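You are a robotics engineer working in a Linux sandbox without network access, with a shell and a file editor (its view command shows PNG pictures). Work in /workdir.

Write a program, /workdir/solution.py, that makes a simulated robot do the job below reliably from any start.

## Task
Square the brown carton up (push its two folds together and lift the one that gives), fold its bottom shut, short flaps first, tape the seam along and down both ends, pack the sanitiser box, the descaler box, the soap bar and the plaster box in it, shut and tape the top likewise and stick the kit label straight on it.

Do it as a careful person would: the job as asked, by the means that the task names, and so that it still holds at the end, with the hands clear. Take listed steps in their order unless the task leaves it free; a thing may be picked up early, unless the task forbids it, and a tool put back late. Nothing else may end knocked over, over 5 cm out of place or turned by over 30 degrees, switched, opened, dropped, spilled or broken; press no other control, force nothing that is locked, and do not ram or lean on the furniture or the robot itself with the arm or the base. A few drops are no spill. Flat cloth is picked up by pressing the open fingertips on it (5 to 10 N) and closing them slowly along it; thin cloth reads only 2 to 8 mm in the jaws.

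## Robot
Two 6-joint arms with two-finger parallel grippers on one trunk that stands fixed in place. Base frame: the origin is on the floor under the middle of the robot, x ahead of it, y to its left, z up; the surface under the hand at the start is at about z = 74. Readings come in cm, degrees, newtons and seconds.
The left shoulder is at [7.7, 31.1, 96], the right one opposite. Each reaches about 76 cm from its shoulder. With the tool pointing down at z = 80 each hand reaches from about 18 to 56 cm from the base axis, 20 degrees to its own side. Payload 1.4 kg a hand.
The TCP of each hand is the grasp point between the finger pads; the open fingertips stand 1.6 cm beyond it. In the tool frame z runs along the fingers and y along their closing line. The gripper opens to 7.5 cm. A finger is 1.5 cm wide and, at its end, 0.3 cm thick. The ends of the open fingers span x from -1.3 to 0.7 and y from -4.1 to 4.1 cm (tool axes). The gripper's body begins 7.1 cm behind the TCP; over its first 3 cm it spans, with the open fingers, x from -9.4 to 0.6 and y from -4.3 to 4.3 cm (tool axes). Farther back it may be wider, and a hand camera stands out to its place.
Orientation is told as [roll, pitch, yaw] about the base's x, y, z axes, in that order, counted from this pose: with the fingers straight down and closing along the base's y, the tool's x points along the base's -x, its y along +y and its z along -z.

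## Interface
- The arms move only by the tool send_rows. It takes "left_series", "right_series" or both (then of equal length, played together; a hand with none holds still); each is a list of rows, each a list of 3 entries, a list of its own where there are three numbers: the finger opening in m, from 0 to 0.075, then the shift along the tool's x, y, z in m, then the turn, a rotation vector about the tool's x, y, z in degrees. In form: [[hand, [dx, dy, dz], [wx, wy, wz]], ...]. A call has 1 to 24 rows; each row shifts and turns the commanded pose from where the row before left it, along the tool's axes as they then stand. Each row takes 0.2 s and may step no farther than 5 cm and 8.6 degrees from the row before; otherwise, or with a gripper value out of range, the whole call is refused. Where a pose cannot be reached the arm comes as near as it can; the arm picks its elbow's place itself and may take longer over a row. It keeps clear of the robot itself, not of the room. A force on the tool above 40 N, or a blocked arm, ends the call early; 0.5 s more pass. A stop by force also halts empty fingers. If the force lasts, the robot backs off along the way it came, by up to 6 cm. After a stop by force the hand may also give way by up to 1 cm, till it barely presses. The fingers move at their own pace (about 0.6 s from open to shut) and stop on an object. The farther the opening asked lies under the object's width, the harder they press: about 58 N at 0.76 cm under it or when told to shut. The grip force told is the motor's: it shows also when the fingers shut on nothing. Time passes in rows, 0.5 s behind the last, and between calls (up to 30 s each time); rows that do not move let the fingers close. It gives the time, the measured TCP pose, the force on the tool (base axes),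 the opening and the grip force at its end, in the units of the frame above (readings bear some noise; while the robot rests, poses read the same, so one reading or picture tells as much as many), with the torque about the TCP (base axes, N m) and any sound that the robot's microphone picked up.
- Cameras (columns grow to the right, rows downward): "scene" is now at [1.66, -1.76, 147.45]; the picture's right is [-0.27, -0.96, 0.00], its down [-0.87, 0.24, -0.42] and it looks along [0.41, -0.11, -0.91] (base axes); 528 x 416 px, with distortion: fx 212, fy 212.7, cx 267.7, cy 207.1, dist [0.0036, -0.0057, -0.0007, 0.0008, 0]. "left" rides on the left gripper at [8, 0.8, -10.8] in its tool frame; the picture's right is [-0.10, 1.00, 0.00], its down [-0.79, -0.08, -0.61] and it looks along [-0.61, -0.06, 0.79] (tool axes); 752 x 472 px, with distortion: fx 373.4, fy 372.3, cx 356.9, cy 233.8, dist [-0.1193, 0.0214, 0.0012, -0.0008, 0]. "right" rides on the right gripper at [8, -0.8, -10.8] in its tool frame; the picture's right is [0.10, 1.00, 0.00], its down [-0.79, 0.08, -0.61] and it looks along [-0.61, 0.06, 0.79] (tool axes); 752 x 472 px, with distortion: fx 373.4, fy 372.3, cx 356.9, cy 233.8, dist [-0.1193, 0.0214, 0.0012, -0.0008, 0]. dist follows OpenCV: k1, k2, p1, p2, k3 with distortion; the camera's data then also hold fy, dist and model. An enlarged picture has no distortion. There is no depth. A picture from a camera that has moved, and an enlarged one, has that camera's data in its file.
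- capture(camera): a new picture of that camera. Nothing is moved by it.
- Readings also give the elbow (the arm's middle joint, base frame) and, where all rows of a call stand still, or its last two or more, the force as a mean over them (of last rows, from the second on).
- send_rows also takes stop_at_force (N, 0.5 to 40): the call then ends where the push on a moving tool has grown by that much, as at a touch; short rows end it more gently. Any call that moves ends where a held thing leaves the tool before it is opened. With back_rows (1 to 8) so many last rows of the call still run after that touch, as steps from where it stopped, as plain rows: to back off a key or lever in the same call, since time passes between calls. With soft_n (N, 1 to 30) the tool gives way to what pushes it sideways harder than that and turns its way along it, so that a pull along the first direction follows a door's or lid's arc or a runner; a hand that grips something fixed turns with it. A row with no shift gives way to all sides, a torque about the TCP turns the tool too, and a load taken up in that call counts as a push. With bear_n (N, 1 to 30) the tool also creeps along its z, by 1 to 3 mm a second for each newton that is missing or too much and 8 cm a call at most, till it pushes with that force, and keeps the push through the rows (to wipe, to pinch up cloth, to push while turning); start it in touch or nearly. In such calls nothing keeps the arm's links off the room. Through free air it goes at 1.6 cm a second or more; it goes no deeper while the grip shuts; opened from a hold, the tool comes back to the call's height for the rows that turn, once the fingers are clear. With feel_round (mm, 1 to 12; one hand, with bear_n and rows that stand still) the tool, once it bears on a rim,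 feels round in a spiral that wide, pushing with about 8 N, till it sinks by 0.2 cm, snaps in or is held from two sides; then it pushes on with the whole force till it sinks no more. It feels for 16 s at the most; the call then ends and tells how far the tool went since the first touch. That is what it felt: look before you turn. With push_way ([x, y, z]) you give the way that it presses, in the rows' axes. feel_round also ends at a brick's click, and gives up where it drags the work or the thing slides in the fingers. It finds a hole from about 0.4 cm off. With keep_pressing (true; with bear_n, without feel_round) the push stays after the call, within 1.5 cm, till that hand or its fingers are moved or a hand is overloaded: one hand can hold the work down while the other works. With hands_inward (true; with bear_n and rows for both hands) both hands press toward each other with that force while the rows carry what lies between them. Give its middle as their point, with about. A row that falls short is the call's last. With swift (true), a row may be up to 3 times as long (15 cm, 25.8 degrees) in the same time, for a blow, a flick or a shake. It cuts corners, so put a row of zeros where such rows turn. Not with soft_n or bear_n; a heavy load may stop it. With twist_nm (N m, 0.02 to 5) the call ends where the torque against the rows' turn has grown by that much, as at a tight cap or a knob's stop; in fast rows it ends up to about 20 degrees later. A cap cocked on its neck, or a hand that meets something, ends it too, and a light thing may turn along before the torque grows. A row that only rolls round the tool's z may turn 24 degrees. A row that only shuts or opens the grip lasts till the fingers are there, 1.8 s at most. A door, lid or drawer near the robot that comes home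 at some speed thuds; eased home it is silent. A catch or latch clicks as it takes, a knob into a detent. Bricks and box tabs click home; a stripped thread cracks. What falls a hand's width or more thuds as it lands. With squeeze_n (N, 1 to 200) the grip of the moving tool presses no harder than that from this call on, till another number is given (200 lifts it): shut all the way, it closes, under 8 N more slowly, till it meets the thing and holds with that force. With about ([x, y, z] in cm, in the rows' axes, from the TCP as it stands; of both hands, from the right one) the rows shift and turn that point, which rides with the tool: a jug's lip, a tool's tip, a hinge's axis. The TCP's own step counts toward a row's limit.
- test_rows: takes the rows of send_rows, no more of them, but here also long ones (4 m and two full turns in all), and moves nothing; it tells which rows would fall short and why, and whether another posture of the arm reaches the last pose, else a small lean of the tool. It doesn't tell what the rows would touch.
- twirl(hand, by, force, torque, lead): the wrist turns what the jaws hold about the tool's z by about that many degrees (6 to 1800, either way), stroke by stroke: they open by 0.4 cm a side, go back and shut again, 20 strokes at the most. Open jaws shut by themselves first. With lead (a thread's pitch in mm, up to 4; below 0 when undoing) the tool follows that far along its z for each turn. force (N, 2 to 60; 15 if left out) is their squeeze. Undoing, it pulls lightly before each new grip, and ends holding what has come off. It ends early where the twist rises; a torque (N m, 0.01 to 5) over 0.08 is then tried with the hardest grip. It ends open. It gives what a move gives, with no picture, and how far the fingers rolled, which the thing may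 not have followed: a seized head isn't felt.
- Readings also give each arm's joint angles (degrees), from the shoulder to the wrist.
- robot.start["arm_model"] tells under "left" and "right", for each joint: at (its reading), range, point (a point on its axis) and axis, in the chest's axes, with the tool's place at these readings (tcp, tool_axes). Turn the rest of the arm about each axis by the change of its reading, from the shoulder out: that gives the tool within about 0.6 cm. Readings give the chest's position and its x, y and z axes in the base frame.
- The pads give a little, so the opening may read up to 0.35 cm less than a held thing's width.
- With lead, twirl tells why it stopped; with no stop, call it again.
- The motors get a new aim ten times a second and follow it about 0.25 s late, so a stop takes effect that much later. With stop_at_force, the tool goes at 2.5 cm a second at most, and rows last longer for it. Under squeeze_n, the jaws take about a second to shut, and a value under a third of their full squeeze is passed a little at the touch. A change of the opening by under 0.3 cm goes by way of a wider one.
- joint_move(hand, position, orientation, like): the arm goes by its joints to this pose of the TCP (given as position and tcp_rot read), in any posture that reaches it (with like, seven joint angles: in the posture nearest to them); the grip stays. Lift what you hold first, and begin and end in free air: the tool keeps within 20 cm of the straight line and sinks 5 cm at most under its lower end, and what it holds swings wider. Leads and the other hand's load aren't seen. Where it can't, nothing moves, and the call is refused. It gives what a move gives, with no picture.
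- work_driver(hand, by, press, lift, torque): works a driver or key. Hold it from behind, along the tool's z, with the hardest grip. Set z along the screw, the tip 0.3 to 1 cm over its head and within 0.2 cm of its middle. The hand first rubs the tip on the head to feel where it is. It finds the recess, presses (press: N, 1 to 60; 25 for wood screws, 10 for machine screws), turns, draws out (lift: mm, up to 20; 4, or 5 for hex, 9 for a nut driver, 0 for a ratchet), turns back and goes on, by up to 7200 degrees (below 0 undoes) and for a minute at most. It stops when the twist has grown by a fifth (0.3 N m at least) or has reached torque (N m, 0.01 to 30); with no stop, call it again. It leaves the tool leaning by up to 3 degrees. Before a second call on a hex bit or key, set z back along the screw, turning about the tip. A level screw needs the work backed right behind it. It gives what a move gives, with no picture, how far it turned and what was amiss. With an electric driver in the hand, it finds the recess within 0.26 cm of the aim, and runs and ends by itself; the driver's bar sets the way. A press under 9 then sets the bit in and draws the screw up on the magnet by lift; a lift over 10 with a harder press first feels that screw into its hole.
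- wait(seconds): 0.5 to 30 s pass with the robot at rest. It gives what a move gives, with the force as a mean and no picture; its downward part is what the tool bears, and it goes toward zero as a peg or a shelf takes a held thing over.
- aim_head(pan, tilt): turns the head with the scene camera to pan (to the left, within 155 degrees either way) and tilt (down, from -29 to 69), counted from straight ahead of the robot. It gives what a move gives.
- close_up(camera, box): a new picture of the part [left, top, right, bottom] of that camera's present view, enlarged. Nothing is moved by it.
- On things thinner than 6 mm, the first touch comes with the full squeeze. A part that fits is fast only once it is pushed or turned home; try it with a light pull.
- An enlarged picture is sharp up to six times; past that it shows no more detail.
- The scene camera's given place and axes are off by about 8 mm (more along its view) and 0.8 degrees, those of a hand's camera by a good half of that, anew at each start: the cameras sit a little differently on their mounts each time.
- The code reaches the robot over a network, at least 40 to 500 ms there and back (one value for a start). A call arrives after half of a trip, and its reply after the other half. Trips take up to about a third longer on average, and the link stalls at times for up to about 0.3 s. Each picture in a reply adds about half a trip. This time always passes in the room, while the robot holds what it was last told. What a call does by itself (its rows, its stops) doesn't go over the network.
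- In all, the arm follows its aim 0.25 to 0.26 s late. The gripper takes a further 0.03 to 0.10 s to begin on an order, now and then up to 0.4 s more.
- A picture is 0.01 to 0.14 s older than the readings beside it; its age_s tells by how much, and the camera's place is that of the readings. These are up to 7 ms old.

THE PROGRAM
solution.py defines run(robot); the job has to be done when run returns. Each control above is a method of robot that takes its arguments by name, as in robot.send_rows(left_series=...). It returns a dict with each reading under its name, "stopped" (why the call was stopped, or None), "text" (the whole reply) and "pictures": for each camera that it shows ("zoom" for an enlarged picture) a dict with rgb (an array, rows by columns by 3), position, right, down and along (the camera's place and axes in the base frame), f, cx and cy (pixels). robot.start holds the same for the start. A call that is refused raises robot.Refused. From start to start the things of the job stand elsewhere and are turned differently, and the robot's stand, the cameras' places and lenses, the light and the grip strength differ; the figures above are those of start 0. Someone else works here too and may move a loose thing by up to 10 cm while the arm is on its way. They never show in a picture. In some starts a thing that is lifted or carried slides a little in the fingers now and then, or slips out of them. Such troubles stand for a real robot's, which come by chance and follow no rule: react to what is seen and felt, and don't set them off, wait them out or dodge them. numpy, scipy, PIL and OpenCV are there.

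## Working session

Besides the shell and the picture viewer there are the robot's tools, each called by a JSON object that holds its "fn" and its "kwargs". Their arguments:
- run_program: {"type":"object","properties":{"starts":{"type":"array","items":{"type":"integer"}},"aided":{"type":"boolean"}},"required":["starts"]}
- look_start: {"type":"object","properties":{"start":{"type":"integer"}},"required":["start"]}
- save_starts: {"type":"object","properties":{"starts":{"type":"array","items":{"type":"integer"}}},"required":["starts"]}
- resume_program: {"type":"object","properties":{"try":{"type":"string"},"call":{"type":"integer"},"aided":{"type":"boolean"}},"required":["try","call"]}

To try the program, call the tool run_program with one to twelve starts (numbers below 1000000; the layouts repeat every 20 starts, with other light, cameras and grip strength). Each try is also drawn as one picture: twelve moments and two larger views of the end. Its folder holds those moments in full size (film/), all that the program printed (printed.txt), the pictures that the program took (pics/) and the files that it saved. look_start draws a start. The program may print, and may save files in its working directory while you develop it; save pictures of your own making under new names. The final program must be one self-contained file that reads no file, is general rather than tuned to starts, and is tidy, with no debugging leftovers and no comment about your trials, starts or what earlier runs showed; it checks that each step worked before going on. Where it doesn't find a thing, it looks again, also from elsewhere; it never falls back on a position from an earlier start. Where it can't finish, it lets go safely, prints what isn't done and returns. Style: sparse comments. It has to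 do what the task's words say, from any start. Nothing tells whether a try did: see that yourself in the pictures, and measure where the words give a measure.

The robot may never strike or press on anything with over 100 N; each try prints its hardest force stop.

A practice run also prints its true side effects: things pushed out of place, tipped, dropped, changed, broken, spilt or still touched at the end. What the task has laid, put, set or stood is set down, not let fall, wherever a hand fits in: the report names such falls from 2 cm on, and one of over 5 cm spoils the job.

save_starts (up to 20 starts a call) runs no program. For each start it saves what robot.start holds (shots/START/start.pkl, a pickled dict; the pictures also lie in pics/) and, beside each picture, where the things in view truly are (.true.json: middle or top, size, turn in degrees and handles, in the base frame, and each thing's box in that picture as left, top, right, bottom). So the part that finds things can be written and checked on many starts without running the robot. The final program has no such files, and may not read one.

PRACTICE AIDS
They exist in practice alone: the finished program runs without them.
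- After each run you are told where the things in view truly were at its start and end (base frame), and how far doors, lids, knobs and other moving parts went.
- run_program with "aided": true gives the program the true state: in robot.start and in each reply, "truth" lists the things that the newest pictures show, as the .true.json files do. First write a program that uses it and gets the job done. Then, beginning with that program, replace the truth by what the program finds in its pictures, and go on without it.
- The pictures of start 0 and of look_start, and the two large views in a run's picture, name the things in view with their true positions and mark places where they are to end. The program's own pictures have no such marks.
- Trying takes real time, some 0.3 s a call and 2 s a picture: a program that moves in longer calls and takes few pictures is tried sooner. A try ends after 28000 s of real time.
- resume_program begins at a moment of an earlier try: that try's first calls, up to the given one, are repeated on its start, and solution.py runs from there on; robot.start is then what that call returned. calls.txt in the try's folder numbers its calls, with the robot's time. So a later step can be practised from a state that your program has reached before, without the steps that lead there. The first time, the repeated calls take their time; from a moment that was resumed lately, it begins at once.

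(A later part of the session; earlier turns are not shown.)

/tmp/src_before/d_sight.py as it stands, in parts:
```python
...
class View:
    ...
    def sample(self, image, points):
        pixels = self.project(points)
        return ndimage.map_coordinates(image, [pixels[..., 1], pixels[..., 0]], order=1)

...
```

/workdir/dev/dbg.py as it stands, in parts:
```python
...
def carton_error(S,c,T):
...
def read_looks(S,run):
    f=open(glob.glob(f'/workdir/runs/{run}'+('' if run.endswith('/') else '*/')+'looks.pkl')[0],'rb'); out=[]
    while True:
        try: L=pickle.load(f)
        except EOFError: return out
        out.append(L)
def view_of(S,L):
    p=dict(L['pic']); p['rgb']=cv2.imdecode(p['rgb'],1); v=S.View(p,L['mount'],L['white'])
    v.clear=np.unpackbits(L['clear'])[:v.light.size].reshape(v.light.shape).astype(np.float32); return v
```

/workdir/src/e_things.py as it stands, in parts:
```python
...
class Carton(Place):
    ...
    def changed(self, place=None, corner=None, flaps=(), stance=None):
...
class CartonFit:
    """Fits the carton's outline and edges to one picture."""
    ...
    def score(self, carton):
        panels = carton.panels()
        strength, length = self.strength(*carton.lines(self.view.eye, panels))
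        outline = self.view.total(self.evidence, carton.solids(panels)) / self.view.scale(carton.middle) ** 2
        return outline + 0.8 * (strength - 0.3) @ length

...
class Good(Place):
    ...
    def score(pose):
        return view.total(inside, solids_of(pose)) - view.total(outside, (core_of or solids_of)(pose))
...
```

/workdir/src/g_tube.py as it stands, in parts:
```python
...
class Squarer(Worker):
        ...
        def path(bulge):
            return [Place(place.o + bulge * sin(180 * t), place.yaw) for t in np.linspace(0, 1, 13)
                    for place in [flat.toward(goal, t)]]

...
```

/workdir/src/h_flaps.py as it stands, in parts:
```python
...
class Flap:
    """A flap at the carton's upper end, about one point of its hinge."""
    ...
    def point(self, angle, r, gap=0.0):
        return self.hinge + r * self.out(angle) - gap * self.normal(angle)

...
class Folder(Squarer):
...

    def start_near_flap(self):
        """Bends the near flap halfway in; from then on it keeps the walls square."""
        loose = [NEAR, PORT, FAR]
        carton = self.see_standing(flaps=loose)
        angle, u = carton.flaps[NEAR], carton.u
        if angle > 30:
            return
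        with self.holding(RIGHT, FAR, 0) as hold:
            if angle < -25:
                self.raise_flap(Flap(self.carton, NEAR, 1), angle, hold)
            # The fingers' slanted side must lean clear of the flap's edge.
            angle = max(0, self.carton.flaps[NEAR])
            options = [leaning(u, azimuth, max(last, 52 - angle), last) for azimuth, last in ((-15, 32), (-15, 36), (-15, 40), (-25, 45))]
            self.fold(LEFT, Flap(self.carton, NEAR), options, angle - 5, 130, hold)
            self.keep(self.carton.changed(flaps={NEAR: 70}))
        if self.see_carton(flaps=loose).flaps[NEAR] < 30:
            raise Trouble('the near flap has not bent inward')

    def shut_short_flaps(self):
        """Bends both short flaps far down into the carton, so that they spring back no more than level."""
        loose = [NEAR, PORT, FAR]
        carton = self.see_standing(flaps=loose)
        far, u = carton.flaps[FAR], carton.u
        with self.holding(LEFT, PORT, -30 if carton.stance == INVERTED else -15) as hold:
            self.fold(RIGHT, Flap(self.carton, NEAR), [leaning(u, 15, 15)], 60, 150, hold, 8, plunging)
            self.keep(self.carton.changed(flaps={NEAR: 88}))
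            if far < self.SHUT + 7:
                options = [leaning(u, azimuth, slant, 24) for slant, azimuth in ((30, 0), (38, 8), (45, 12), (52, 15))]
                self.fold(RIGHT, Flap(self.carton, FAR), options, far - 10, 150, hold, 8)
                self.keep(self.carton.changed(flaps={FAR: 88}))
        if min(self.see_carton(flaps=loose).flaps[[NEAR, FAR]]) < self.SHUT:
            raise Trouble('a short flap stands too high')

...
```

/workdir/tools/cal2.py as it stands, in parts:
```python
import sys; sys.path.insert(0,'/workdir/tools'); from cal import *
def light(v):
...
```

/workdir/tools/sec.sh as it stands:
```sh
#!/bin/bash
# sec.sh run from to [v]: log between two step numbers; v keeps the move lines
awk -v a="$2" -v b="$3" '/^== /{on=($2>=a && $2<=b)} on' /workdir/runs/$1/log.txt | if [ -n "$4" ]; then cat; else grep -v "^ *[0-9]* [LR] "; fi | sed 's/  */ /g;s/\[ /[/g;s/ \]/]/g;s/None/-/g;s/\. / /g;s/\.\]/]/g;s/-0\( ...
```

```bash
cd /workdir; cat src/e_things.py | sed -n 1,260p
```

```text
# ---------------------------------------------------------------- the carton

NEAR, PORT, FAR, STARBOARD = range(4)
LYING, INVERTED, UPRIGHT, FACING, AVERTED = 'lying', 'inverted', 'upright', 'facing', 'averted'
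ON_END = {FACING: -90, AVERTED: 90}
LONG, SHORT, FLAP = 10.17, 7.17, 7.15


class Carton(Place):
    """The carton about its middle: u along its long walls, corner the angle between two walls, and the
    flaps' angles (0 straight, 90 shut) at the end that is up or, when it lies, to the right of u."""

    def __init__(self, stance, values):
        super().__init__(values[:2], values[2])
        self.stance, self.values = stance, np.array(values, float)
        self.corner, self.flaps = values[3], self.values[4:]
        self.axes = self.R @ Rx(90 * (stance == LYING)) @ Ry(ON_END.get(stance, 0))
        height = {LYING: 0.3 + SHORT * sin(self.corner), INVERTED: 12.2, UPRIGHT: 5.25}.get(stance, LONG + 0.2)
        self.middle = self.o + height * Z
        self.rim = height + 5.05
        self.top = self.rim + 0.25

    def changed(self, place=None, corner=None, flaps=(), stance=None):
        values = self.values.copy()
        if place:
            values[:3] = *place.o[:2], place.yaw
        if corner:
            values[3] = corner
        for side, angle in dict(flaps).items():
            values[4 + side] = angle
        return Carton(stance or self.stance, values)

    def panels(self):
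        """Four walls and their flaps, each as a corner and its two sides."""
        s, t = LONG * X, SHORT * vec(cos(self.corner), sin(self.corner), 0)
        corners = [-s - t, t - s, s + t, s - t, -s - t]
        panels = []
        for side, angle in enumerate(self.flaps):
            first, run = corners[side], corners[side + 1] - corners[side]
            way, rim = unit(run), 4.7 + 0.35 * (side % 2)
            inward = vec(way[1], -way[0], 0)
            panels += [(first - 5.05 * Z, run, (5.05 + rim) * Z),
                       (first + 0.35 * way + rim * Z, run - 0.7 * way, FLAP * (inward * sin(angle) + Z * cos(angle)))]
            if self.stance in (LYING, INVERTED):
                panels.append((first + 0.35 * way - 5.05 * Z, run - 0.7 * way, (5.05 - rim - FLAP) * Z))
        panels = np.array(panels) @ self.axes.T
        panels[:, 0] += self.middle
        return panels

    def solids(self, panels=None):
        panels = self.panels() if panels is None else panels
        normals = np.cross(panels[:, 1], panels[:, 2])
        normals *= 0.18 / np.linalg.norm(normals, axis=1, keepdims=True)
        faces = np.array([(1, 0, 0), (1, 1, 0), (1, 0, 1), (1, 1, 1)]) @ panels
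        return np.concatenate([faces + normals[:, None], faces - normals[:, None]], axis=1)

    def blocks(self):
        return [Block(first + (a + b) / 2, frame(np.cross(a, b), a), vec(norm(a) / 2, norm(b) / 2, 0.2))
                for first, a, b in self.panels()]

    def seam(self, end):
        """The middle line of a strip over the upper (1) or lower (-1) end: its near tail, its length and its far
        tail, each as points and the way that they face."""
        tail, along = np.linspace(0.8, 3.2, 4)[:, None], np.linspace(-9, 9, 19)[:, None]
        near, far = ((side * 10.35 * X + end * (5.25 - tail) * Z, side * X) for side in (-1, 1))
        return [(self.middle + points @ self.axes.T, self.axes @ normal)
                for points, normal in (near, (along * X + end * 5.25 * Z, end * Z), far)]

    def lines(self, eye, panels):
        """Points on the panels' edges that show from the eye, each with its piece of the edge."""
        t = (np.arange(7) + 0.5) / 7
        mix = np.array([(1, a, b) for a, b in zip(np.r_[t, 0 * t, 0 * t + 1], np.r_[0 * t + 1, t, t])])
        points = (mix @ panels).reshape(-1, 3)
        ways = panels[:, [1] * 7 + [2] * 14].reshape(-1, 3) / 7
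        rays = (eye - points) / np.linalg.norm(eye - points, axis=1, keepdims=True)
        dual = np.linalg.inv(np.stack([panels[:, 1], panels[:, 2], np.cross(panels[:, 1], panels[:, 2])], axis=1))
        start, slope = (points - panels[:, :1]) @ dual, rays @ dual
        reach = -start[..., 2] / (slope[..., 2] + 1e-12)
        hit = start[..., :2] + reach[..., None] * slope[..., :2]
        shown = ~((reach > 0.45) & (abs(hit - 0.5) < 0.5).all(axis=2)).any(axis=0)
        return points[shown], ways[shown]


class CartonFit:
    """Fits the carton's outline and edges to one picture."""

    STEPS = vec(0.7, 0.7, 3, 3, 8, 8, 8, 8)

    def __init__(self, view):
        self.view = view
        self.card, self.tape = view.tint(CARD), view.tint(TAPE)
        self.evidence = (2 * self.card + self.tape - 1) * view.clear
        self.strength = view.edges()

    def score(self, carton):
        panels = carton.panels()
        strength, length = self.strength(*carton.lines(self.view.eye, panels))
        outline = self.view.total(self.evidence, carton.solids(panels)) / self.view.scale(carton.middle) ** 2
        return outline + 0.8 * (strength - 0.3) @ length

    def polish(self, carton, free, rounds=2):
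        def made(x):
            values = carton.values.copy()
            values[free] = x
            return Carton(carton.stance, values)
        return made(climb(lambda x: self.score(made(x)), carton.values[free], self.STEPS[free], rounds))

    def search(self, guess, yaws):
        """The guess at each of these yaws, laid over the largest patch of card."""
        z = guess.middle[2]
        return [Carton(guess.stance, self.view.centred(lambda pose: Carton(guess.stance, pose).solids(),
                                                       np.r_[0, 0, yaw, guess.values[3:]], pixels, z))
                for _, pixels in self.view.blobs(self.card, z, 3.5)[:1] for yaw in yaws]

    def fit(self, guess, flaps=(), corners=(), yaws=()):
        """The best fit; flaps names those that may have moved."""
        guesses = [guess.changed(corner=corner) for corner in corners] or [guess]
        guesses += [found for one in guesses for found in self.search(one, yaws)]
        best = max((self.polish(one, [0, 1, 2], 1) for one in sorted(guesses, key=self.score)[-3:]), key=self.score)
        lying = best.stance == LYING
        for _ in range(2):
            for side in flaps:
                best = best.changed(flaps={side: self.flap_angle(best, side)})
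            best = self.polish(best, [0, 1, 2] + [3] * int(best.corner > 10) + [4 + side for side in flaps if lying])
        return best

    def flap_angle(self, carton, side):
        """By the flutes in the flap's cut edge, which show unless it is about shut, and else by its outline."""
        if carton.stance == LYING:
            angles = np.arange(-60, 1, 2.5)
        else:
            flap, angles = Flap(carton, side), np.arange(-100, 45) if side == NEAR else np.arange(-60, 100)
            along = np.outer(np.arange(-5.5, 5.5, 0.09), flap.along)
            lines = np.array([flap.point(angle, FLAP) for angle in angles])[:, None] + along
            light, card = (self.view.sample(image, lines) for image in (self.view.light, self.card))
            ripple = np.median(abs(light[:, 3:] - light[:, :-3]), axis=1) * card.mean(axis=1)
            if ripple.max() > (0.13 if side == NEAR else 0.055):
                return angles[ripple.argmax()]
            angles = np.arange(55, 101, 2.5) if side == NEAR else np.arange(-50, 91, 5)
        return max(angles, key=lambda angle: self.score(carton.changed(flaps={side: angle})) + 10 * (angle > 82 and side != NEAR))

    def taped(self, carton, points, shine=1):
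        """At which points of its middle line the carton is of a deeper colour, or shinier, than to both sides."""
        view = self.view
        depth = np.log((view.rgb[..., 0] + 0.02) / (view.rgb[..., 2] + 0.02))

        def excess(image):
            left, *middle, right = (view.sample(image, points + b * carton.v) for b in (-5, -1, 1, 5))
            return np.array(middle) - (left + right) / 2
        return (excess(depth) + shine * np.maximum(0, excess(view.light)) > 0.12).all(axis=0)

    def tape_score(self, carton):
        """How far the strip on the bottom shows where this stance has it."""
        return sum((2 * self.taped(carton, points, 0) - 1).sum()
                   for points, normal in carton.seam(1 if carton.stance == INVERTED else -1)
                   if normal @ (self.view.eye - points[0]) > 0)

    def match(self, carton):
        """How much of the fitted outline is card, and how much of the card round it is in that outline."""
        brown, solids = np.maximum(self.card, self.tape), carton.solids()
        inside = self.view.total(self.card * self.view.clear, solids)
        around = self.view.total(self.card * self.view.clear, [carton.middle + 1.25 * (s - carton.middle) for s in solids]
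                                 + list(solids))
        return min(self.view.share(brown, solids), inside / max(1, around))


# ---------------------------------------------------------------- the other things

GOODS = {'sanitiser box': (GREEN, vec(8.2, 4.6, 3.6)), 'descaler box': (RED, vec(7.8, 4.4, 3.0)),
         'soap bar': (ORANGE, vec(7.5, 4.6, 2.6)), 'plaster box': (BLUE, vec(7.0, 4.2, 2.8))}
CIRCLE = np.array([(cos(a), sin(a), 0) for a in range(0, 360, 15)])
GUN_HANDLE = cuboid(vec(0.1, 0, 0), np.eye(3), vec(6.2, 1.1, 1.5))
GUN_ROLL = np.vstack([vec(12.7, 2.6, w) + 5.4 * CIRCLE for w in (-2.4, 2.4)])
GUN_ROLLER = vec(23.3, -3.2, 0)
GUN_WEB = np.linspace((20, -3.9, 0), (23.6, -4.5, 0), 12)
GUN_HEIGHT = 2.9
LABEL = np.array([(a, b, 0) for a in (-4.5, 4.5) for b in (-3, 3)], float)
LABEL_HEIGHT = 7.5
BOARD = 0.8


class Good(Place):
    """One of the goods, lying with its length along u at some height over the table."""

    def __init__(self, name, origin, yaw, floor):
        super().__init__(origin, yaw)
        self.name, self.floor, self.size = name, floor, GOODS[name][1]
        self.middle = self(0, 0, floor + self.size[2] / 2)
        self.shape = Block(self.middle, self.R, self.size / 2)


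def fit_outline(view, mask, solids_of, starts, core_of=None):
    """The x, y and yaw at which solids best hold a mask and their core is best filled by it."""
    inside, outside = mask * view.clear, (1 - mask) * view.clear

    def score(pose):
        return view.total(inside, solids_of(pose)) - view.total(outside, (core_of or solids_of)(pose))
    return climb(score, max(starts, key=score), (0.5, 0.5, 4), 3)


def find_flat(view):
    """The flat carton; the slots between its flaps tell which way round it lies."""
    fit = CartonFit(view)
    carton = fit.fit(Carton(LYING, (0, 0, 0, 3.5, 0, 0, 0, 0)), yaws=range(0, 180, 10))

    def slots(one):
        lines = np.array([[one(a, side * b, 1.1) for side in (-1, 1) for b in range(6, 12)]
                          for a in np.arange(-3.8, -1.9, 0.1)])
        return view.sample(view.light, lines).mean(axis=1).min()
    carton = fit.polish(min(carton, carton.changed(Place(carton.o, wrap(carton.yaw + 180))), key=slots), [0, 1, 2])
    return carton if fit.match(carton) > 0.85 else None


def find_gun(view):
    """The place of the gun's handle, with u toward its roller."""
    z, red, tape = TABLE + GUN_HEIGHT, view.tint(RED), view.tint(TAPE)

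    def solids(pose):
        return [vec(*pose[:2], z) + part @ Rz(pose[2]).T for part in (GUN_HANDLE, GUN_ROLL)]
    for area, pixels in view.blobs(tape, z, 1.5)[:3]:
        if area > 30:
            roll = view.lift(np.argwhere(view.patch(pixels)).mean(axis=0)[::-1], z)
            starts = [np.r_[(roll - Rz(yaw) @ GUN_ROLL.mean(axis=0))[:2], yaw] for yaw in range(0, 360, 5)]
            pose = fit_outline(view, np.maximum(red, tape), solids, starts)
            handle = solids(pose)[:1]
            if (view.share(np.maximum(red, tape), solids(pose)) > 0.8 and view.share(red, handle) > 0.6
                    and view.total(red, handle) > 12 * view.scale(roll) ** 2):
                return Place(pose, wrap(pose[2]))
    return None


def find_good(view, name, floor):
    colour, size = GOODS[name]
    z = TABLE + floor + size[2]

    def box(pose):
        return [cuboid(*Good(name, pose, pose[2], floor).shape)]

    def lid(pose):
        return [box(pose)[0][1::2]]
    best = (0.8, None)
    for area, pixels in view.blobs(view.tint(colour), z, 2.6):
        mask = view.patch(pixels) * view.clear
        if 8 < area < 70 and (mask * (view.saturation < 0.2) * (view.value > GREY)).sum() > 0.06 * mask.sum():
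            starts = [view.centred(box, vec(0, 0, yaw), np.argwhere(mask)[:, ::-1], z) for yaw in range(0, 180, 15)]
            pose = fit_outline(view, mask, box, starts, lid)
            match = min(view.share(mask, lid(pose)), view.total(mask, box(pose)) / mask.sum())
            best = max(best, (match, Good(name, pose, pose[2], floor)), key=lambda pair: pair[0])
    return best[1]


def find_label(view):
    """The place of the label, with u from its free end into its slate blue feeder, against which it shows."""
    z, slate = TABLE + LABEL_HEIGHT, view.tint(SLATE) * (view.value < 0.45)
    sides = [([(a, 3 * side, 0) for a in np.linspace(-1.5, 4, 12)], side * Y) for side in (-1, 1)]
    sides.append(([(4.5, b, 0) for b in np.linspace(-2.5, 2.5, 12)], X))

    def across(image, pose, offset):
```

```bash
cd /workdir; tools/sec.sh 115_start46 12 12 | cut -c1-260 | head -40; cat dev/dbg.py | grep -n "def " 
```

```text
== 12 splay call 453 t 978
 see#76 upr [44 -18 -26 94 -4 0 2 0] m=0.93 err [-0.6 -0.2 0.2] -0.5 87.2 [0, 0, 0, 1]
 refit#78 upr [45 -18 -27 94 -4 0 0 0] m=0.93 err [-0.6 -0.2 0.2] -0.2 87.2 [-, 0, -1, 1]
 press l 106 r 4.7 side 0.0 lean 20 f 5.7 [-0.7 -0.3 0.2] -0.2 87.2 [-116, 0, -1, 1]
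 see#79 upr [44 -18 -27 94 55 0 0 0] m=0.89 err [-0.5 -0.2 0.2] -0.0 87.2 [-69, -, -1, 1]
!! splay, try 1: the near flap has not bent outward
 see#80 upr [44 -18 -27 94 55 0 0 0] m=0.89 err [-0.5 -0.2 0.2] -0.0 87.2 [-69, -, -1, 1]
 refit#82 upr [44 -18 -27 92 55 0 0 0] m=0.89 err [-0.2 -0.2 0.1] -0.3 87.2 [-, 0, -1, 1]
 press l 117 r 6.6 side 0.7 lean 16 f 4.5 [-0.3 -0.3 0.1] 0.2 87.2 [-122, -2, -1, 0]
 see#83 upr [44 -18 -27 94 58 0 0 0] m=0.89 err [-0.5 -0.4 0.2] 0.1 87.2 [-74, -, -1, 0]
!! splay, try 2: the near flap has not bent outward
 see#84 upr [44 -18 -27 94 58 0 0 0] m=0.88 err [-0.4 -0.4 0.1] 0.1 87.2 [-74, -2, -1, 0]
 refit#86 upr [44 -18 -27 93 58 0 0 0] m=0.88 err [-0.2 -0.4 0.1] -0.1 87.2 [-, -1, -1, 0]
 press l 120 r 6.4 side 0.7 lean 16 f 4.5 [-0.3 -0.4 0.1] -0.1 87.2 [-125, -1, -1, 0]
 see#87 upr [44 -18 -27 94 58 0 0 0] m=0.88 err [-0.4 -0.3 0.1] 0.3 87.2 [-75, -1, -1, 0]
!! splay, try 3: the near flap has not bent outward
GAVE UP 'splay' failed 3 times
 settle r3>1 l8>5 r3>4 l5>2 r3>5 l8>2
5:def load(src='/workdir/src'):
9:def names(truth): return {t['name'].replace('brown carton','').strip() or 'C':t for t in truth or []}
10:def carton_error(S,c,T):
22:def true_pose(S,T):
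26:def run(robot,last=99,verbose=(),hook=None):
28:    def P(*a): print(*a,file=log,flush=True)
30:    def wrap(cls,name):
31:        def deco(f):
35:    def _(old,s,c,**k):
42:    def _(old,s,plans,**o):
52:    def _(old,s,*n,**k):
55:    def _(old,s,c,h):
60:    def tell(s,c,tag):
65:        def _(old,s,*a,tag=tag,**k):
68:    def _(old,s,what,*a,**k):
73:    def _(old,s):
77:    def _(old,s,name,flap,*a,**k):
104:def read_looks(S,run):
110:def view_of(S,L):
```

```bash
cd /workdir; cat dev/dbg.py; cat tools/looks.py; sed -n 1,130p src/f_watch.py
```

```text
# development only: runs src/*.py with logging, step marks and resume
import json, glob, pickle, os, sys, types, copy, time, traceback, numpy as np, cv2
import warnings; warnings.simplefilter("ignore",UserWarning)
np.set_printoptions(precision=1,suppress=True,linewidth=220)
def load(src='/workdir/src'):
    S=types.ModuleType('sol'); sys.modules['sol']=S
    for f in sorted(glob.glob(src+'/*.py')): exec(compile(open(f).read(),f,'exec'),S.__dict__)
    return S
def names(truth): return {t['name'].replace('brown carton','').strip() or 'C':t for t in truth or []}
def carton_error(S,c,T):
    "mean offset of the true hinges in the carton's place, yaw error, true corner, true flaps by side"
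    pan=c.panels(); n=len(pan)//4; H=[pan[n*k+1][0]+pan[n*k+1][1]/2 for k in range(4)]; d=[]; F=[None]*4; dy=[]
    for k,t in T.items():
        if 'flap' not in k: continue
        p=np.array(t['pivot'])
        if (p-c.middle)@c.axes[:,2]<0: continue
        long='front' in k or 'back' in k
        s=min((1,3) if long else (0,2),key=lambda s:S.norm(p-H[s])); d.append(c.R.T@(p-H[s])); F[s]=round(t['now'])
        if long: dy.append(S.wrap(S.bearing(t['axis'])-c.yaw,180))
    lw=T.get('left wall',{}).get('now'); bw=T.get('back wall',{}).get('now'); lw=lw if lw is not None else None if bw is None else 180-bw
    return (np.mean(d,0) if d else np.full(3,np.nan)),(round(float(np.mean(dy)),1) if dy else np.nan),lw,F
def true_pose(S,T):
    import dbg_old
    try: c,R=dbg_old.pose(T); return f'C{c} {S.wrap(S.bearing(R[:,0]),180):.0f} up{R[:,1].round(1)}'
    except Exception: return ''
def run(robot,last=99,verbose=(),hook=None):
    S=load(); log=open('log.txt','w'); looks=open('looks.pkl','wb'); G=types.SimpleNamespace(n=0,step='',T={},clock=0,k=0,i=0,settled=[])
    def P(*a): print(*a,file=log,flush=True)
    S.print=lambda *a:(P('!!',*a),print(*a)); S.P=P; S.G=G
    def wrap(cls,name):
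        def deco(f):
            old=getattr(cls,name); new=lambda s,*a,**k:f(old,s,*a,**k); new.__name__=name; setattr(cls,name,new)
        return deco
    @wrap(S.Body,'call')
    def _(old,s,c,**k):
        r=old(s,c,**k); G.n+=1; G.clock=r.get('clock',G.clock)
        if r.get('truth') is not None: G.T=names(r['truth'])
        for l in r.get('text','').split('\n'):
            if l.startswith('heard') or 'short' in l: P('   ',G.n,l[:260].replace('hand out of reach, approached as far as the arm can','SHORT'))
        return r
    @wrap(S.Body,'play')
    def _(old,s,plans,**o):
        try: return old(s,plans,**o)
        finally:
            if s.reply.get('stopped') and 'stop_at_force' not in o: P('   STOP',G.n,s.reply['stopped'][:90])
            if G.step in verbose or 'all' in verbose or s.reply.get('stopped') and 'stop_at_force' not in o:
                for n,pl in plans.items():
                    h=s.hands[n]; w=pl[-1][0]; c=s.carton.local if s.carton and s.carton.stance!='lying' else (lambda p:p)
                    P('  ',G.n,n[0].upper(),c(w.p),'err',c(h.p)-c(w.p),S.rotvec(h.R@w.R.T).round(),'F',h.force.round(),'o',h.opening,'ld',round(S.norm(h.command[0]-h.told[0]),1),
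                      *([' '.join(''.join(w[0] for w in k.split())+'=%.0f'%t['now'] for k,t in G.T.items() if 'now' in t and abs(t['now'])>4),true_pose(S,G.T)] if n==list(plans)[0] and s.carton else []))
    @wrap(S.Body,'settle')
    def _(old,s,*n,**k):
        e=lambda:[round(10*S.norm(s.hands[m].p-s.hands[m].goal.p)) for m in n]; a=e(); old(s,*n,**k); G.settled+=[f'{m[0]}{x}>{y}' for m,x,y in zip(n,a,e())]
    @wrap(S.Watcher,'look')
    def _(old,s,c,h):
        v=old(s,c,h); p=dict(v.picture); p['rgb']=cv2.imencode('.png',p['rgb'])[1]; G.k+=1
        pickle.dump(dict(k=G.k,n=G.n,i=G.i,step=G.step,by=sys._getframe(4).f_code.co_name,pic=p,mount=s.mount,white=s.white,clear=np.packbits(v.clear>0),T=G.T,carton=s.carton,
                         hands={n:(h.p,h.R,h.opening) for n,h in s.hands.items()}),looks); looks.flush()
        return v
    def tell(s,c,tag):
        d,dy,lw,F=carton_error(S,c,G.T)
        P(f'   {tag}#{G.k} {c.stance[:3]}',c.values.round().astype(int),f'm={s.match:.2f}',*(['err',d,round(dy,1) if dy==dy else '',lw,F] if G.T else []))
    for name,tag in ('see_flat','flat'),('see_carton','see'),('refit','refit'):
        @wrap(S.Watcher,name)
        def _(old,s,*a,tag=tag,**k):
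            c=old(s,*a,**k); tell(s,c,tag); return c
    @wrap(S.Watcher,'seek')
    def _(old,s,what,*a,**k):
        f=old(s,what,*a,**k); key={'tape gun':'red tape gun','label':'kit label'}.get(what,what); t=G.T.get(key)
        if what!='flat carton': P(f'   {what}#{G.k}',f.o[:2],round(f.yaw),*(['err',(np.array(t.get('handles',[t['centre']])[0])-f.o)[:2],round(S.wrap(t['yaw']+90*(what=='label')-f.yaw,180))] if t else []))
        return f
    @wrap(S.Watcher,'calibrate')
    def _(old,s):
        try: old(s)
        finally: P('   cal',s.mount,s.left.arm.offsets,s.right.arm.offsets)
    @wrap(S.Folder,'press')
    def _(old,s,name,flap,*a,**k):
        try: return old(s,name,flap,*a,**k)
        finally: h=s.hands[name]; P('   press',name[0],round(flap.polar(h.fingertip)[0]),'r',round(S.norm(np.cross(h.fingertip-flap.hinge,flap.along)),1),'side',round((h.fingertip-flap.hinge)@flap.along,1),'lean',round(np.degrees(np.arccos(-h.R[2,2]))),'f',round(S.norm(h.goal.force),1),*carton_error(S,s.carton,G.T))
    if hook: hook(S,G,P,wrap)
    job=S.Labeller(robot); first=0; r=robot.start; states={}
    if r['clock']>0:
        found=[(f,st) for f in sorted(glob.glob('/workdir/runs/*/states.pkl'),reverse=True)[:40] for key,st in pickle.load(open(f,'rb')).items()
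               if abs(key[0]-r['clock'])<20 and (np.allclose(key[1],r['left_position']+r['right_position'],atol=4) if 'left_position' in r else True)]
        f,(first,G.n,d)=min(found,key=lambda x:abs(x[1][2]['clock']-r['clock'])+3*sum(S.norm(h.told[0]-r[n+'_position']) for n,h in x[1][2]['hands'].items())); job.__dict__.update(d); P('resumed',f,first)
        for h in job.hands.values(): h.adrift=True
    if callable(last): last=last(first)
    G.first=first
    steps=[s for _,part in S.plan(job) for s in part]
    for G.i,step in list(enumerate(steps))[first:last+1]:
        G.step=step[0].__name__; P('==',G.i,G.step,*step[1:],'call',G.n,'t',round(G.clock)); t0=time.time()
        try: job.insist(*step)
        except S.Trouble as t:
            P('GAVE UP',t)
            if G.step not in('tape','pack','splay','rub_label','true_up'): break
        except Exception: P(traceback.format_exc()); return
        if G.settled: P('   settle',*G.settled); G.settled=[]
        job.call('wait',seconds=.5)
        d={k:v for k,v in job.__dict__.items() if k not in('robot','reply','rescue')}; d['clock']=G.clock
        w=d['whole']=copy.copy(d['whole']); w.__dict__={k:v for k,v in w.__dict__.items() if k in('size','f','centre','eye','R')}
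        states[(G.clock,tuple(job.left.p)+tuple(job.right.p))]=pickle.loads(pickle.dumps((G.i+1,G.n,d))); pickle.dump(states,open('states.pkl','wb'))
    P('== end call',G.n,'t',round(G.clock))
    if hasattr(G,'after'): G.after(job)
def read_looks(S,run):
    f=open(glob.glob(f'/workdir/runs/{run}'+('' if run.endswith('/') else '*/')+'looks.pkl')[0],'rb'); out=[]
    while True:
        try: L=pickle.load(f)
        except EOFError: return out
        out.append(L)
def view_of(S,L):
    p=dict(L['pic']); p['rgb']=cv2.imdecode(p['rgb'],1); v=S.View(p,L['mount'],L['white'])
    v.clear=np.unpackbits(L['clear'])[:v.light.size].reshape(v.light.shape).astype(np.float32); return v
# looks.py run cols k... : sheet of saved looks with the hidden parts tinted and the true/kept carton drawn
import sys; sys.path.insert(0,'/workdir/dev'); import dbg; S=dbg.load(); globals().update({k:v for k,v in S.__dict__.items() if not k.startswith('__')})
def show(ims,cols,w=None,name='a'):
    ims=[i if i.ndim==3 else np.dstack([i]*3) for i in ims]; ims=[i if i.dtype==np.uint8 else (np.clip(i,0,1)*255).astype(np.uint8) for i in ims]
    w=w or min(528,1400//cols); ims=[cv2.resize(i,(w,w*i.shape[0]//i.shape[1]),interpolation=cv2.INTER_AREA) for i in ims]; h=max(i.shape[0] for i in ims)
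    A=np.zeros((h*((len(ims)+cols-1)//cols),w*cols,3),np.uint8)
    for n,i in enumerate(ims): A[n//cols*h:n//cols*h+i.shape[0],n%cols*w:n%cols*w+w]=i
    cv2.imwrite(f'/workdir/view/{name}.png',A[...,::-1])
def draw(v,c=None,tag='',col=(255,255,0)):
    im=(np.clip(v.rgb*1.2,0,1)*255).astype(np.uint8); im[...,2][v.clear==0]//=2
    if c:
        p,w=c.lines(v.eye,c.panels())
        for a,b in zip(v.project(p-w/4),v.project(p+w/4)): cv2.line(im,a.round().astype(int).tolist(),b.round().astype(int).tolist(),col,1)
    cv2.putText(im,tag,(5,24),0,.8,(255,0,0),2); return im
if __name__=='__main__':
    Ls=dbg.read_looks(S,sys.argv[1]); ims=[]
    for k in sys.argv[3:]:
        bare=k.endswith('b'); k=int(k.rstrip('b')); k=k if k>0 else len(Ls)+1+k
        ims.append(draw(dbg.view_of(S,Ls[k-1]),None if bare else Ls[min(k,len(Ls)-1)]['carton'],f"{k} {Ls[k-1]['by']}"))
    show(ims,int(sys.argv[2]))


# ---------------------------------------------------------------- looking

class Watcher(Mover):
    """The robot with its cameras and what it has last seen."""

    PARK = {name: Way(vec(26, 47 * side, 102), Rz(30 * side) @ Ry(-15) @ DOWN) for name, side in ((LEFT, 1), (RIGHT, -1))}
    PLATE = cuboid(vec(0, 0, 86), np.eye(3), vec(16.5, 31, 3.5))
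    HAND_EYE, HAND_GAZE = vec(8, 0, -10.8), frame(vec(-0.61, 0, 0.79), X)
    REGIONS = [(vec(46, -14, TABLE), vec(28, 56, 0)), (vec(42, 16, TABLE), vec(24, 32, 4)),
               (vec(50, -52, TABLE), vec(26, 40, 0))]
    POSTURES = [(-20, 35, 100, 60, 45, 95), (0, 0, 100, 65, 70, 5), (25, -5, 100, 65, 70, -20), (55, 40, 60, 30, 55, 45),
                (45, 55, 70, 5, 55, 50), (55, 45, 80, 10, 50, -15), (50, -5, 155, -30, 70, -95), (15, 35, 80, 50, 55, -30),
                (-5, 30, 85, 70, 70, -70)]
    MOUNT_SPREAD, ZERO_SPREAD = vec(0.6, 0.6, 0.9, 0.7, 0.7, 0.7), vec(0.5, 0.45, 0.45, 1.8, 1.8, 1.8)

    def __init__(self, robot):
        super().__init__(robot)
        self.mount, self.white, self.whole = np.zeros(6), 255.0, None
        self.carton = self.gun = self.home = self.label = self.edge = None
        self.goods, self.board = {}, []
        self.match = 1.0

    def park(self, *names):
        away = {name: norm(self.hands[name].goal.p - self.PARK[name].p) for name in names or HANDS}
        for name in sorted(away, key=away.get):
            if away[name] > 0.5:
                self.travel(name, self.PARK[name], step=4)
            self.align(name)

    def look(self, centre, half):
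        """An enlarged picture from the head, with the robot itself blanked out."""
        box = self.whole.box(cuboid(centre, np.eye(3), half * np.ones(3)))
        view = View(self.call('close_up', camera='scene', box=box)['pictures']['zoom'], self.mount, self.white)
        view.hide([self.PLATE])
        for name, hand in self.hands.items():
            shoulder, elbow = hand.arm.chain(hand.q)[0][:2]
            view.hide(balls=self.balls(name, hand.q, hand.opening) + vec(0, 0, 0, 1.1))
            view.hide(balls=np.c_[np.linspace(shoulder, elbow, 6), np.full(6, 5.5)])
        return view

    def peek(self, name):
        """A picture from a hand's camera."""
        hand, (height, width) = self.hands[name], self.robot.start['pictures'][name]['rgb'].shape[:2]
        picture = self.call('close_up', camera=name, box=[0, 0, width, height])['pictures']['zoom']
        view, turn = View(picture, white=white_of(picture['rgb'])), hand.R @ hand.told[1].T
        view.eye, view.R = hand.p + turn @ (view.eye - hand.told[0]), turn @ view.R
        return view

    def glance(self, name, target):
        """Takes a hand's camera over a point for a picture."""
        eye = vec(np.clip(target[0] - 6, 28, 42), target[1], TABLE + 34)
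        axes = [frame(target - eye, X) @ Rz(roll) @ self.HAND_GAZE.T for roll in range(0, 360, 30)]
        ways = [Way(eye - R @ self.HAND_EYE, R, grip=7.5) for R in axes]
        self.travel(name, self.choose(name, ways, lambda way: [way]), hold=2)
        view = self.peek(name)
        self.park(name)
        return view

    def sweep(self):
        """Pictures of the whole table, first from the head and then from the hands."""
        self.park()
        for region in self.REGIONS:
            yield self.look(*region)
        for name, x, y in (LEFT, 30, 5), (LEFT, 50, 10), (LEFT, 36, 32), (RIGHT, 42, -20), (RIGHT, 42, -52):
            yield self.glance(name, vec(x, y, TABLE))

    def seek(self, what, find, half, last=None, views=()):
        """Finds a thing where it last was or else anywhere on the table, and then looks at it closely."""
        found = find(self.look(last.o + 3 * Z, half)) if last else None
        if found and norm(found.o - last.o) < 3:
            return found
        for view in itertools.chain(views, self.sweep()):
            found = find(view)
            if found:
                return find(self.look(found.o + 3 * Z, half)) or found
        raise Trouble(f'the {what} was not found')

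    def calibrate(self):
        """Corrects the head camera's pose and the joints' zeros until the fingertips show where the arms have them."""
        seen, errors = [], np.zeros(18)
        spread = np.r_[self.MOUNT_SPREAD, self.ZERO_SPREAD, self.ZERO_SPREAD]

        def arms(values):
            return {LEFT: Arm(LEFT, values[6:12]), RIGHT: Arm(RIGHT, values[12:])}

        def misses(values):
            true = arms(values)
            found = [(view.remount(values[:6]).project(true[name].pose(q + true[name].offsets)[0]) - pixel) / scale
                     for view, pixel, scale, name, q in seen]
            return np.r_[np.ravel(found) / 0.25, 0.5 * values / spread]
        self.things['unseen'] = [Block(vec(50, 0, TABLE), np.eye(3), vec(50, 100, 8))]
        for name, hand in self.hands.items():
            for q in self.POSTURES:
                self.travel(name, Way(*hand.arm.pose(vec(*q)), grip=0), step=4, hold=2)
                view, arm = self.look(hand.fingertip, vec(6, 6, 0)), arms(errors)[name]
                pixel = find_fingertip(view, *arm.pose(hand.q + arm.offsets), 3.5)
                if pixel is not None:
                    seen.append((view, pixel, view.scale(hand.p), name, hand.q))
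                    errors = optimize.least_squares(misses, np.zeros(18), loss='soft_l1').x
                    self.mount = errors[:6]
            self.park(name)
        del self.things['unseen']
        fit = optimize.least_squares(misses, errors, loss='cauchy')
        if (np.hypot(*fit.fun[:-18].reshape(-1, 2).T) < 2).sum() < 10:
            raise Trouble('the fingertips were not found in the pictures')
        self.mount = fit.x[:6]
        self.left.arm, self.right.arm = arms(fit.x).values()

    def survey(self):
        self.move(**{name: hand.swing(self.PARK[name]) for name, hand in self.hands.items()})
        self.park()
        self.call('aim_head', pan=-12, tilt=60)
        picture = self.call('capture', camera='scene')['pictures']['scene']
        self.white = white_of(picture['rgb'])
        self.whole = View(picture)
        if not self.left.arm.offsets.any():
            self.calibrate()
        self.whole.remount(self.mount)
        table, left, right = (self.look(*region) for region in self.REGIONS)
        self.see_flat([table])
        self.home = self.see_gun([right, table])
        self.see_label([left, table])
        self.board = [self.see_good(name, BOARD, [left, table]) for name in GOODS]
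        self.edge = find_edge(table, self.carton)
        self.things['wall'] = [find_wall(right, self.gun).block((0, 30), (-80, 80), (0, 120))]
        table.hide([cuboid(block.centre, block.R, block.half + 1.5) for key in ('carton', 'gun', *GOODS)
                    for block in self.things[key]])
        leaflet = find_leaflet(table)
```

```bash
cd /workdir; sed -n 130,241p src/f_watch.py; cat > /tmp/nf.py <<'E'
import sys; sys.path.insert(0,'/workdir/tools'); sys.path.insert(0,'/workdir/dev')
from looks import *
import glob
rows=[]
for run in sorted(glob.glob('/workdir/runs/115_*')):
    Ls=dbg.read_looks(S,run.split('/')[-1]+'/')
    for i,L in enumerate(Ls[:-1]):
        if L['by'] not in('see_carton',): continue
        c=Ls[i+1]['carton']
        if c is None or c.stance not in (UPRIGHT,INVERTED): continue
        if L['step'] not in('splay','start_near_flap','shut_short_flaps','pack'): continue
        d,dy,lw,F=dbg.carton_error(S,c,L['T'])
        v=dbg.view_of(S,L); fit=CartonFit(v)
        flap=Flap(c,NEAR); angles=np.arange(-100,100)
        along=np.outer(np.arange(-5.5,5.5,0.09),flap.along)
        lines=np.array([flap.point(a,FLAP) for a in angles])[:,None]+along
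        light,card=(v.sample(im,lines) for im in (v.light,fit.card))
        rip=np.median(abs(light[:,3:]-light[:,:-3]),axis=1)*card.mean(axis=1)
        A=np.arange(-100,101,5); sc=np.array([fit.score(c.changed(flaps={NEAR:a})) for a in A]); sc-=sc.max()
        o=np.argsort(-sc)
        far=[k for k in o if abs(A[k]-A[o[0]])>25][0]
        print(run[-2:],L['k'],L['step'][:7],c.stance[:3],'true',F[0],'est',round(c.flaps[0]),'rip',angles[rip.argmax()],round(rip.max(),2),'outl',A[o[0]],'2nd',A[far],round(sc[far]))
E
python /tmp/nf.py 2>&1 | awk '!($3=="shut_sh" && $4=="inv")' | awk '{k=$1 $3 $4 $6; if(!(k in s)){s[k]=1; print}}' | head -120
```

```text
        leaflet = find_leaflet(table)
        if leaflet:
            axes = leaflet.R @ Ry(22)
            self.things['leaflet'] = [Block(leaflet.o + axes @ vec(5, 0, 15), axes, vec(5, 22.5, 16))]

    def keep(self, carton):
        self.carton, self.things['carton'] = carton, carton.blocks()
        return carton

    def see_flat(self, views=()):
        self.match = 0.95
        return self.keep(self.seek('flat carton', find_flat, vec(21, 21, 0), self.carton, views))

    def see_carton(self, *guesses, flaps=(), corners=(), by_tape=False):
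        """Fits the carton anew, as whichever of the guesses suits it best."""
        guesses = guesses or [self.carton]
        for half, turns in (19, (0,)), (32, range(-80, 100, 20)):
            fit = CartonFit(self.look(guesses[0].middle, vec(half, half, 6)))
            carton = max((fit.fit(guess, flaps, corners, guess.yaw + vec(*turns)) for guess in guesses),
                         key=lambda one: fit.score(one) + (by_tape and 10 * fit.tape_score(one)))
            self.match = fit.match(carton)
            if self.match > 0.86:
                return self.keep(carton) if half < 20 else self.refit(carton, flaps)
            self.park()
        raise Trouble('the carton does not look as it should')

    def refit(self, carton, flaps=()):
        return self.keep(CartonFit(self.look(carton.middle, vec(19, 19, 6))).fit(carton, flaps))

    def confirm_carton(self):
        """Just before a touch: the carton must still be where it was seen."""
        fit = CartonFit(self.look(self.carton.middle, vec(21, 21, 6)))
        if fit.match(self.carton) < self.match - 0.07:
            now = fit.fit(self.carton, yaws=[self.carton.yaw])
            if norm(now.o - self.carton.o) > 1.2 or abs(now.yaw - self.carton.yaw) > 6:
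                raise Trouble('the carton has been moved')

    def confirm(self, name, find, place, half, close=False):
        """Just before a grasp: if a thing seems to have left its place, the hand makes way for a clear look."""
        now = find(self.peek(name) if close else self.look(place.o + 3 * Z, half + vec(8, 8, 0)))
        if norm(now.o - place.o) > 1.5 if now else close:
            way = self.hands[name].goal
            self.park(name)
            now = find(self.look(place.o + 3 * Z, half))
            if not now or norm(now.o - place.o) > 1:
                raise Trouble('the thing to be taken has been moved')
            self.travel(name, way)

    def keep_gun(self, gun):
        self.gun = gun
        self.things['gun'] = [gun.block((-6.2, 7), (-1.5, 1.5), (-9, 4.6)), gun.block((7, 18.2), (-3, 8), (-9, 5.8)),
                              gun.block((18, 24.6), (-4.6, 1), (-9, 5.4))]
        return gun

    def see_gun(self, views=()):
        return self.keep_gun(self.seek('tape gun', find_gun, vec(20, 20, 0), self.gun, views))

    def see_label(self, views=()):
        self.label = self.seek('label', find_label, vec(12, 12, 5), self.label, views)
        self.things['feeder'] = [self.label.block((-2.2, 9.8), (-6, 6), (-9, LABEL_HEIGHT))]
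        return self.label

    def keep_good(self, good):
        self.goods[good.name], self.things[good.name] = good, [good.shape]
        return good

    def see_good(self, name, floor, views=()):
        last = self.goods.get(name)
        good = self.keep_good(self.seek(name, lambda view: find_good(view, name, floor), vec(9, 9, 0), last, views))
        if floor and last and min(norm(good.o - other.o) for other in [last, *self.board]) > 7:
            return self.see_good(name, 0)
        return good


class Worker(Watcher):
    """Tries steps again, with the hands brought clear in between."""

    def __init__(self, robot):
        super().__init__(robot)
        self.rescue, self.attempt = None, 1

    def insist(self, step, *arguments, tries=3):
        for self.attempt in range(1, tries + 1):
            self.left.most_lead = self.right.most_lead = Hand.MOST_LEAD
            try:
                return step(*arguments)
            except Trouble as trouble:
                print(f"{step.__name__.replace('_', ' ')}, try {self.attempt}: {trouble}")
                self.back_off()
        raise Trouble(f"'{step.__name__.replace('_', ' ')}' failed {tries} times")

    def back_off(self):
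        """Sets down what is carried, lets go and parks, as far as each of these can be done."""
        rescue, self.rescue = self.rescue, None
        for action, *arguments in ((self.relax,), (rescue or self.relax,), (self.withdraw, LEFT), (self.withdraw, RIGHT),
                                   (self.park, RIGHT), (self.park, LEFT), (self.park, RIGHT)):
            with contextlib.suppress(Trouble):
                action(*arguments)

    def relax(self):
        self.move(step=1.5, **{name: Way(hand.p, hand.R, 0 * Z if hand.goal.force[2] < 0 else hand.goal.force * Z)
                               for name, hand in self.hands.items()})

    def withdraw(self, name):
        hand = self.hands[name]
        self.loads[name] = self.loads[name][:0]
        if self.clearance(name, [hand.q], hand.opening, ('arm', 'stand')).min() < 4:
            self.set_grip(name, min(7.5, hand.opening + 1.5))
            self.move(step=1.5, **{name: Way(hand.p - 6 * hand.R[:, 2] + 2 * Z)})

    def go(self, name, ways, **options):
        self.move(**{name: ways}, **options)
46 43 start_n inv true 0 est -2 rip -2 0.24 outl 0 2nd 100 -17
46 46 start_n inv true 86 est 85 rip 29 0.03 outl 85 2nd 25 -6
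46 76 splay upr true 0 est -4 rip -4 0.25 outl 55 2nd 25 -7
46 79 splay upr true -69 est 55 rip -73 0.13 outl 55 2nd 85 -6
46 83 splay upr true -74 est 58 rip -77 0.07 outl 55 2nd 85 -6
46 87 splay upr true -75 est 58 rip -79 0.07 outl 55 2nd 85 -5
46 88 pack upr true -75 est 58 rip -79 0.06 outl 55 2nd 85 -5
46 131 start_n upr true -75 est 85 rip -77 0.08 outl -75 2nd 85 -24
46 132 shut_sh upr true -75 est 85 rip -77 0.08 outl -75 2nd 85 -24
48 43 start_n inv true 0 est -2 rip -2 0.24 outl 0 2nd 100 -22
48 46 start_n inv true 84 est 85 rip 39 0.03 outl 85 2nd 25 -5
48 69 splay upr true 0 est -1 rip -1 0.31 outl 55 2nd 85 -5
48 72 splay upr true -71 est 55 rip -73 0.08 outl 55 2nd 85 -3
48 76 splay upr true -72 est 55 rip -73 0.07 outl 55 2nd 85 -3
48 80 splay upr true -73 est 58 rip -74 0.07 outl 55 2nd 85 -3
48 81 pack upr true -73 est 58 rip -73 0.07 outl 40 2nd 80 0
48 90 pack upr true -65 est 58 rip -65 0.11 outl 90 2nd 50 -1
48 96 pack upr true -67 est 58 rip -66 0.1 outl -10 2nd -65 -14
48 112 start_n upr true -67 est 100 rip -62 0.09 outl -5 2nd 100 -20
48 113 shut_sh upr true -67 est 100 rip -62 0.08 outl -10 2nd 100 -20
50 43 start_n inv true 0 est -2 rip -2 0.34 outl 0 2nd 100 -21
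50 46 start_n inv true 85 est 82 rip 25 0.04 outl 85 2nd 25 -4
50 85 splay upr true 0 est -1 rip -1 0.38 outl 55 2nd 85 -2
50 88 splay upr true -69 est -71 rip -71 0.14 outl 55 2nd 85 -2
50 89 pack upr true -69 est -71 rip -71 0.15 outl 55 2nd 85 -2
50 113 start_n upr true -69 est 100 rip -65 0.12 outl -65 2nd -25 -25
50 114 shut_sh upr true -69 est 100 rip -66 0.11 outl -65 2nd -25 -22
50 117 shut_sh upr true -68 est 100 rip -66 0.12 outl -65 2nd -25 -17
52 43 start_n inv true 0 est 0 rip 0 0.27 outl 0 2nd 100 -22
52 46 start_n inv true 85 est 82 rip 26 0.04 outl 85 2nd 25 -5
52 69 splay upr true 0 est -2 rip -3 0.34 outl 55 2nd 85 -3
52 72 splay upr true -69 est 55 rip -72 0.09 outl 55 2nd 85 -3
52 76 splay upr true -43 est -46 rip -46 0.35 outl 60 2nd 30 -4
52 80 splay upr true -71 est 58 rip -73 0.08 outl 55 2nd 85 -4
52 81 pack upr true -71 est 58 rip -72 0.08 outl 55 2nd 85 -3
52 121 start_n upr true -71 est 100 rip -69 0.08 outl -70 2nd -5 -4
52 122 shut_sh upr true -71 est 100 rip -70 0.08 outl -70 2nd -5 -6
53 43 start_n inv true 0 est 0 rip 0 0.31 outl 0 2nd 100 -19
53 46 start_n inv true 85 est 88 rip 84 0.04 outl 90 2nd 15 -6
53 71 splay upr true 0 est -1 rip -3 0.37 outl 55 2nd 20 -11
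53 74 splay upr true -65 est -68 rip -68 0.23 outl 55 2nd 90 -11
53 75 pack upr true -65 est -68 rip -68 0.24 outl 55 2nd 90 -12
53 105 start_n upr true -65 est -67 rip -67 0.24 outl -70 2nd -30 -9
53 108 start_n upr true -31 est -34 rip -34 0.43 outl -30 2nd -65 -13
54 43 start_n inv true -1 est -3 rip -3 0.37 outl 0 2nd 100 -32
54 46 start_n inv true 86 est 88 rip 26 0.02 outl 85 2nd 25 -3
54 71 splay upr true 0 est -3 rip -3 0.43 outl 75 2nd 40 0
54 74 splay upr true -74 est 70 rip -73 0.11 outl 45 2nd 75 -1
54 83 pack upr true -74 est 75 rip -74 0.09 outl 75 2nd 45 -1
54 86 pack upr true -63 est 75 rip -63 0.18 outl 80 2nd 50 -1
54 93 pack upr true -65 est 75 rip -67 0.14 outl 55 2nd 85 -7
54 100 start_n upr true -65 est -67 rip -67 0.14 outl 45 2nd 75 -1
54 103 start_n upr true -30 est -32 rip -33 0.49 outl 75 2nd 40 0
54 107 start_n upr true -18 est -21 rip -21 0.59 outl 75 2nd 45 -1
54 111 start_n upr true 84 est 72 rip 82 0.07 outl 75 2nd 45 -4
54 112 shut_sh upr true 84 est 72 rip 81 0.07 outl 75 2nd 45 -3
55 45 start_n inv true 0 est -2 rip -2 0.3 outl 0 2nd 100 -22
55 48 start_n inv true 86 est 85 rip 36 0.04 outl 85 2nd 25 -6
55 71 splay upr true 0 est -3 rip -2 0.35 outl 55 2nd 25 -6
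55 74 splay upr true -68 est -72 rip -72 0.21 outl 55 2nd 25 -8
55 75 pack upr true -68 est -72 rip -72 0.19 outl 55 2nd 85 -7
55 102 start_n upr true -68 est -72 rip -72 0.21 outl -70 2nd -30 -24
55 105 start_n upr true -25 est -27 rip -28 0.63 outl -30 2nd -60 -9
55 109 start_n upr true 86 est 90 rip 34 0.05 outl 90 2nd 25 -4
55 110 shut_sh upr true 86 est 90 rip 39 0.05 outl 90 2nd 25 -4
55 113 shut_sh upr true 85 est 90 rip 32 0.05 outl 90 2nd 25 -3
56 43 start_n inv true 0 est -1 rip -1 0.32 outl 0 2nd 100 -21
56 46 start_n inv true 85 est 82 rip 82 0.04 outl 85 2nd 25 -4
56 67 splay upr true 0 est -2 rip -2 0.28 outl 55 2nd 85 -5
56 70 splay upr true -73 est 60 rip -74 0.07 outl 60 2nd 30 -4
56 74 splay upr true -74 est 55 rip 27 0.06 outl 55 2nd 85 -3
56 79 pack upr true -74 est 58 rip -72 0.06 outl 55 2nd 85 -4
56 104 start_n upr true -74 est 100 rip -24 0.06 outl -70 2nd -25 -22
56 105 shut_sh upr true -74 est 100 rip -24 0.07 outl -70 2nd -25 -22
58 45 start_n inv true 0 est -2 rip -2 0.25 outl 0 2nd 100 -26
58 48 start_n inv true 84 est 85 rip 36 0.03 outl 85 2nd 25 -6
58 71 splay upr true 0 est -3 rip -3 0.35 outl 55 2nd 85 -3
58 74 splay upr true -72 est 55 rip -76 0.1 outl 55 2nd 85 -4
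58 78 splay upr true -74 est 58 rip -77 0.1 outl 55 2nd 85 -3
58 83 pack upr true -74 est 78 rip -71 0.09 outl 75 2nd 35 -1
58 117 start_n upr true -74 est 100 rip -70 0.1 outl -10 2nd -70 -3
58 118 shut_sh upr true -74 est 100 rip -72 0.11 outl -10 2nd -70 -3
59 50 start_n inv true 0 est -2 rip -2 0.25 outl 0 2nd 100 -22
59 53 start_n inv true 86 est 88 rip 28 0.03 outl 85 2nd 20 -3
59 76 splay upr true 0 est -1 rip -1 0.34 outl 55 2nd 85 -6
59 79 splay upr true -71 est 58 rip -74 0.13 outl 55 2nd 25 -7
59 83 splay upr true -72 est 58 rip -74 0.11 outl 55 2nd 85 -6
59 87 splay upr true -73 est 55 rip -73 0.08 outl 55 2nd 85 -4
59 88 pack upr true -73 est 55 rip -73 0.07 outl 55 2nd 85 -4
59 98 pack upr true -82 est 55 rip -81 0.05 outl 20 2nd 90 -1
59 124 pack upr true -66 est 55 rip -66 0.15 outl 55 2nd 95 -3
59 138 start_n upr true -73 est 82 rip -72 0.09 outl -70 2nd 80 -21
59 139 shut_sh upr true -73 est 80 rip -71 0.08 outl -70 2nd 35 -20
```

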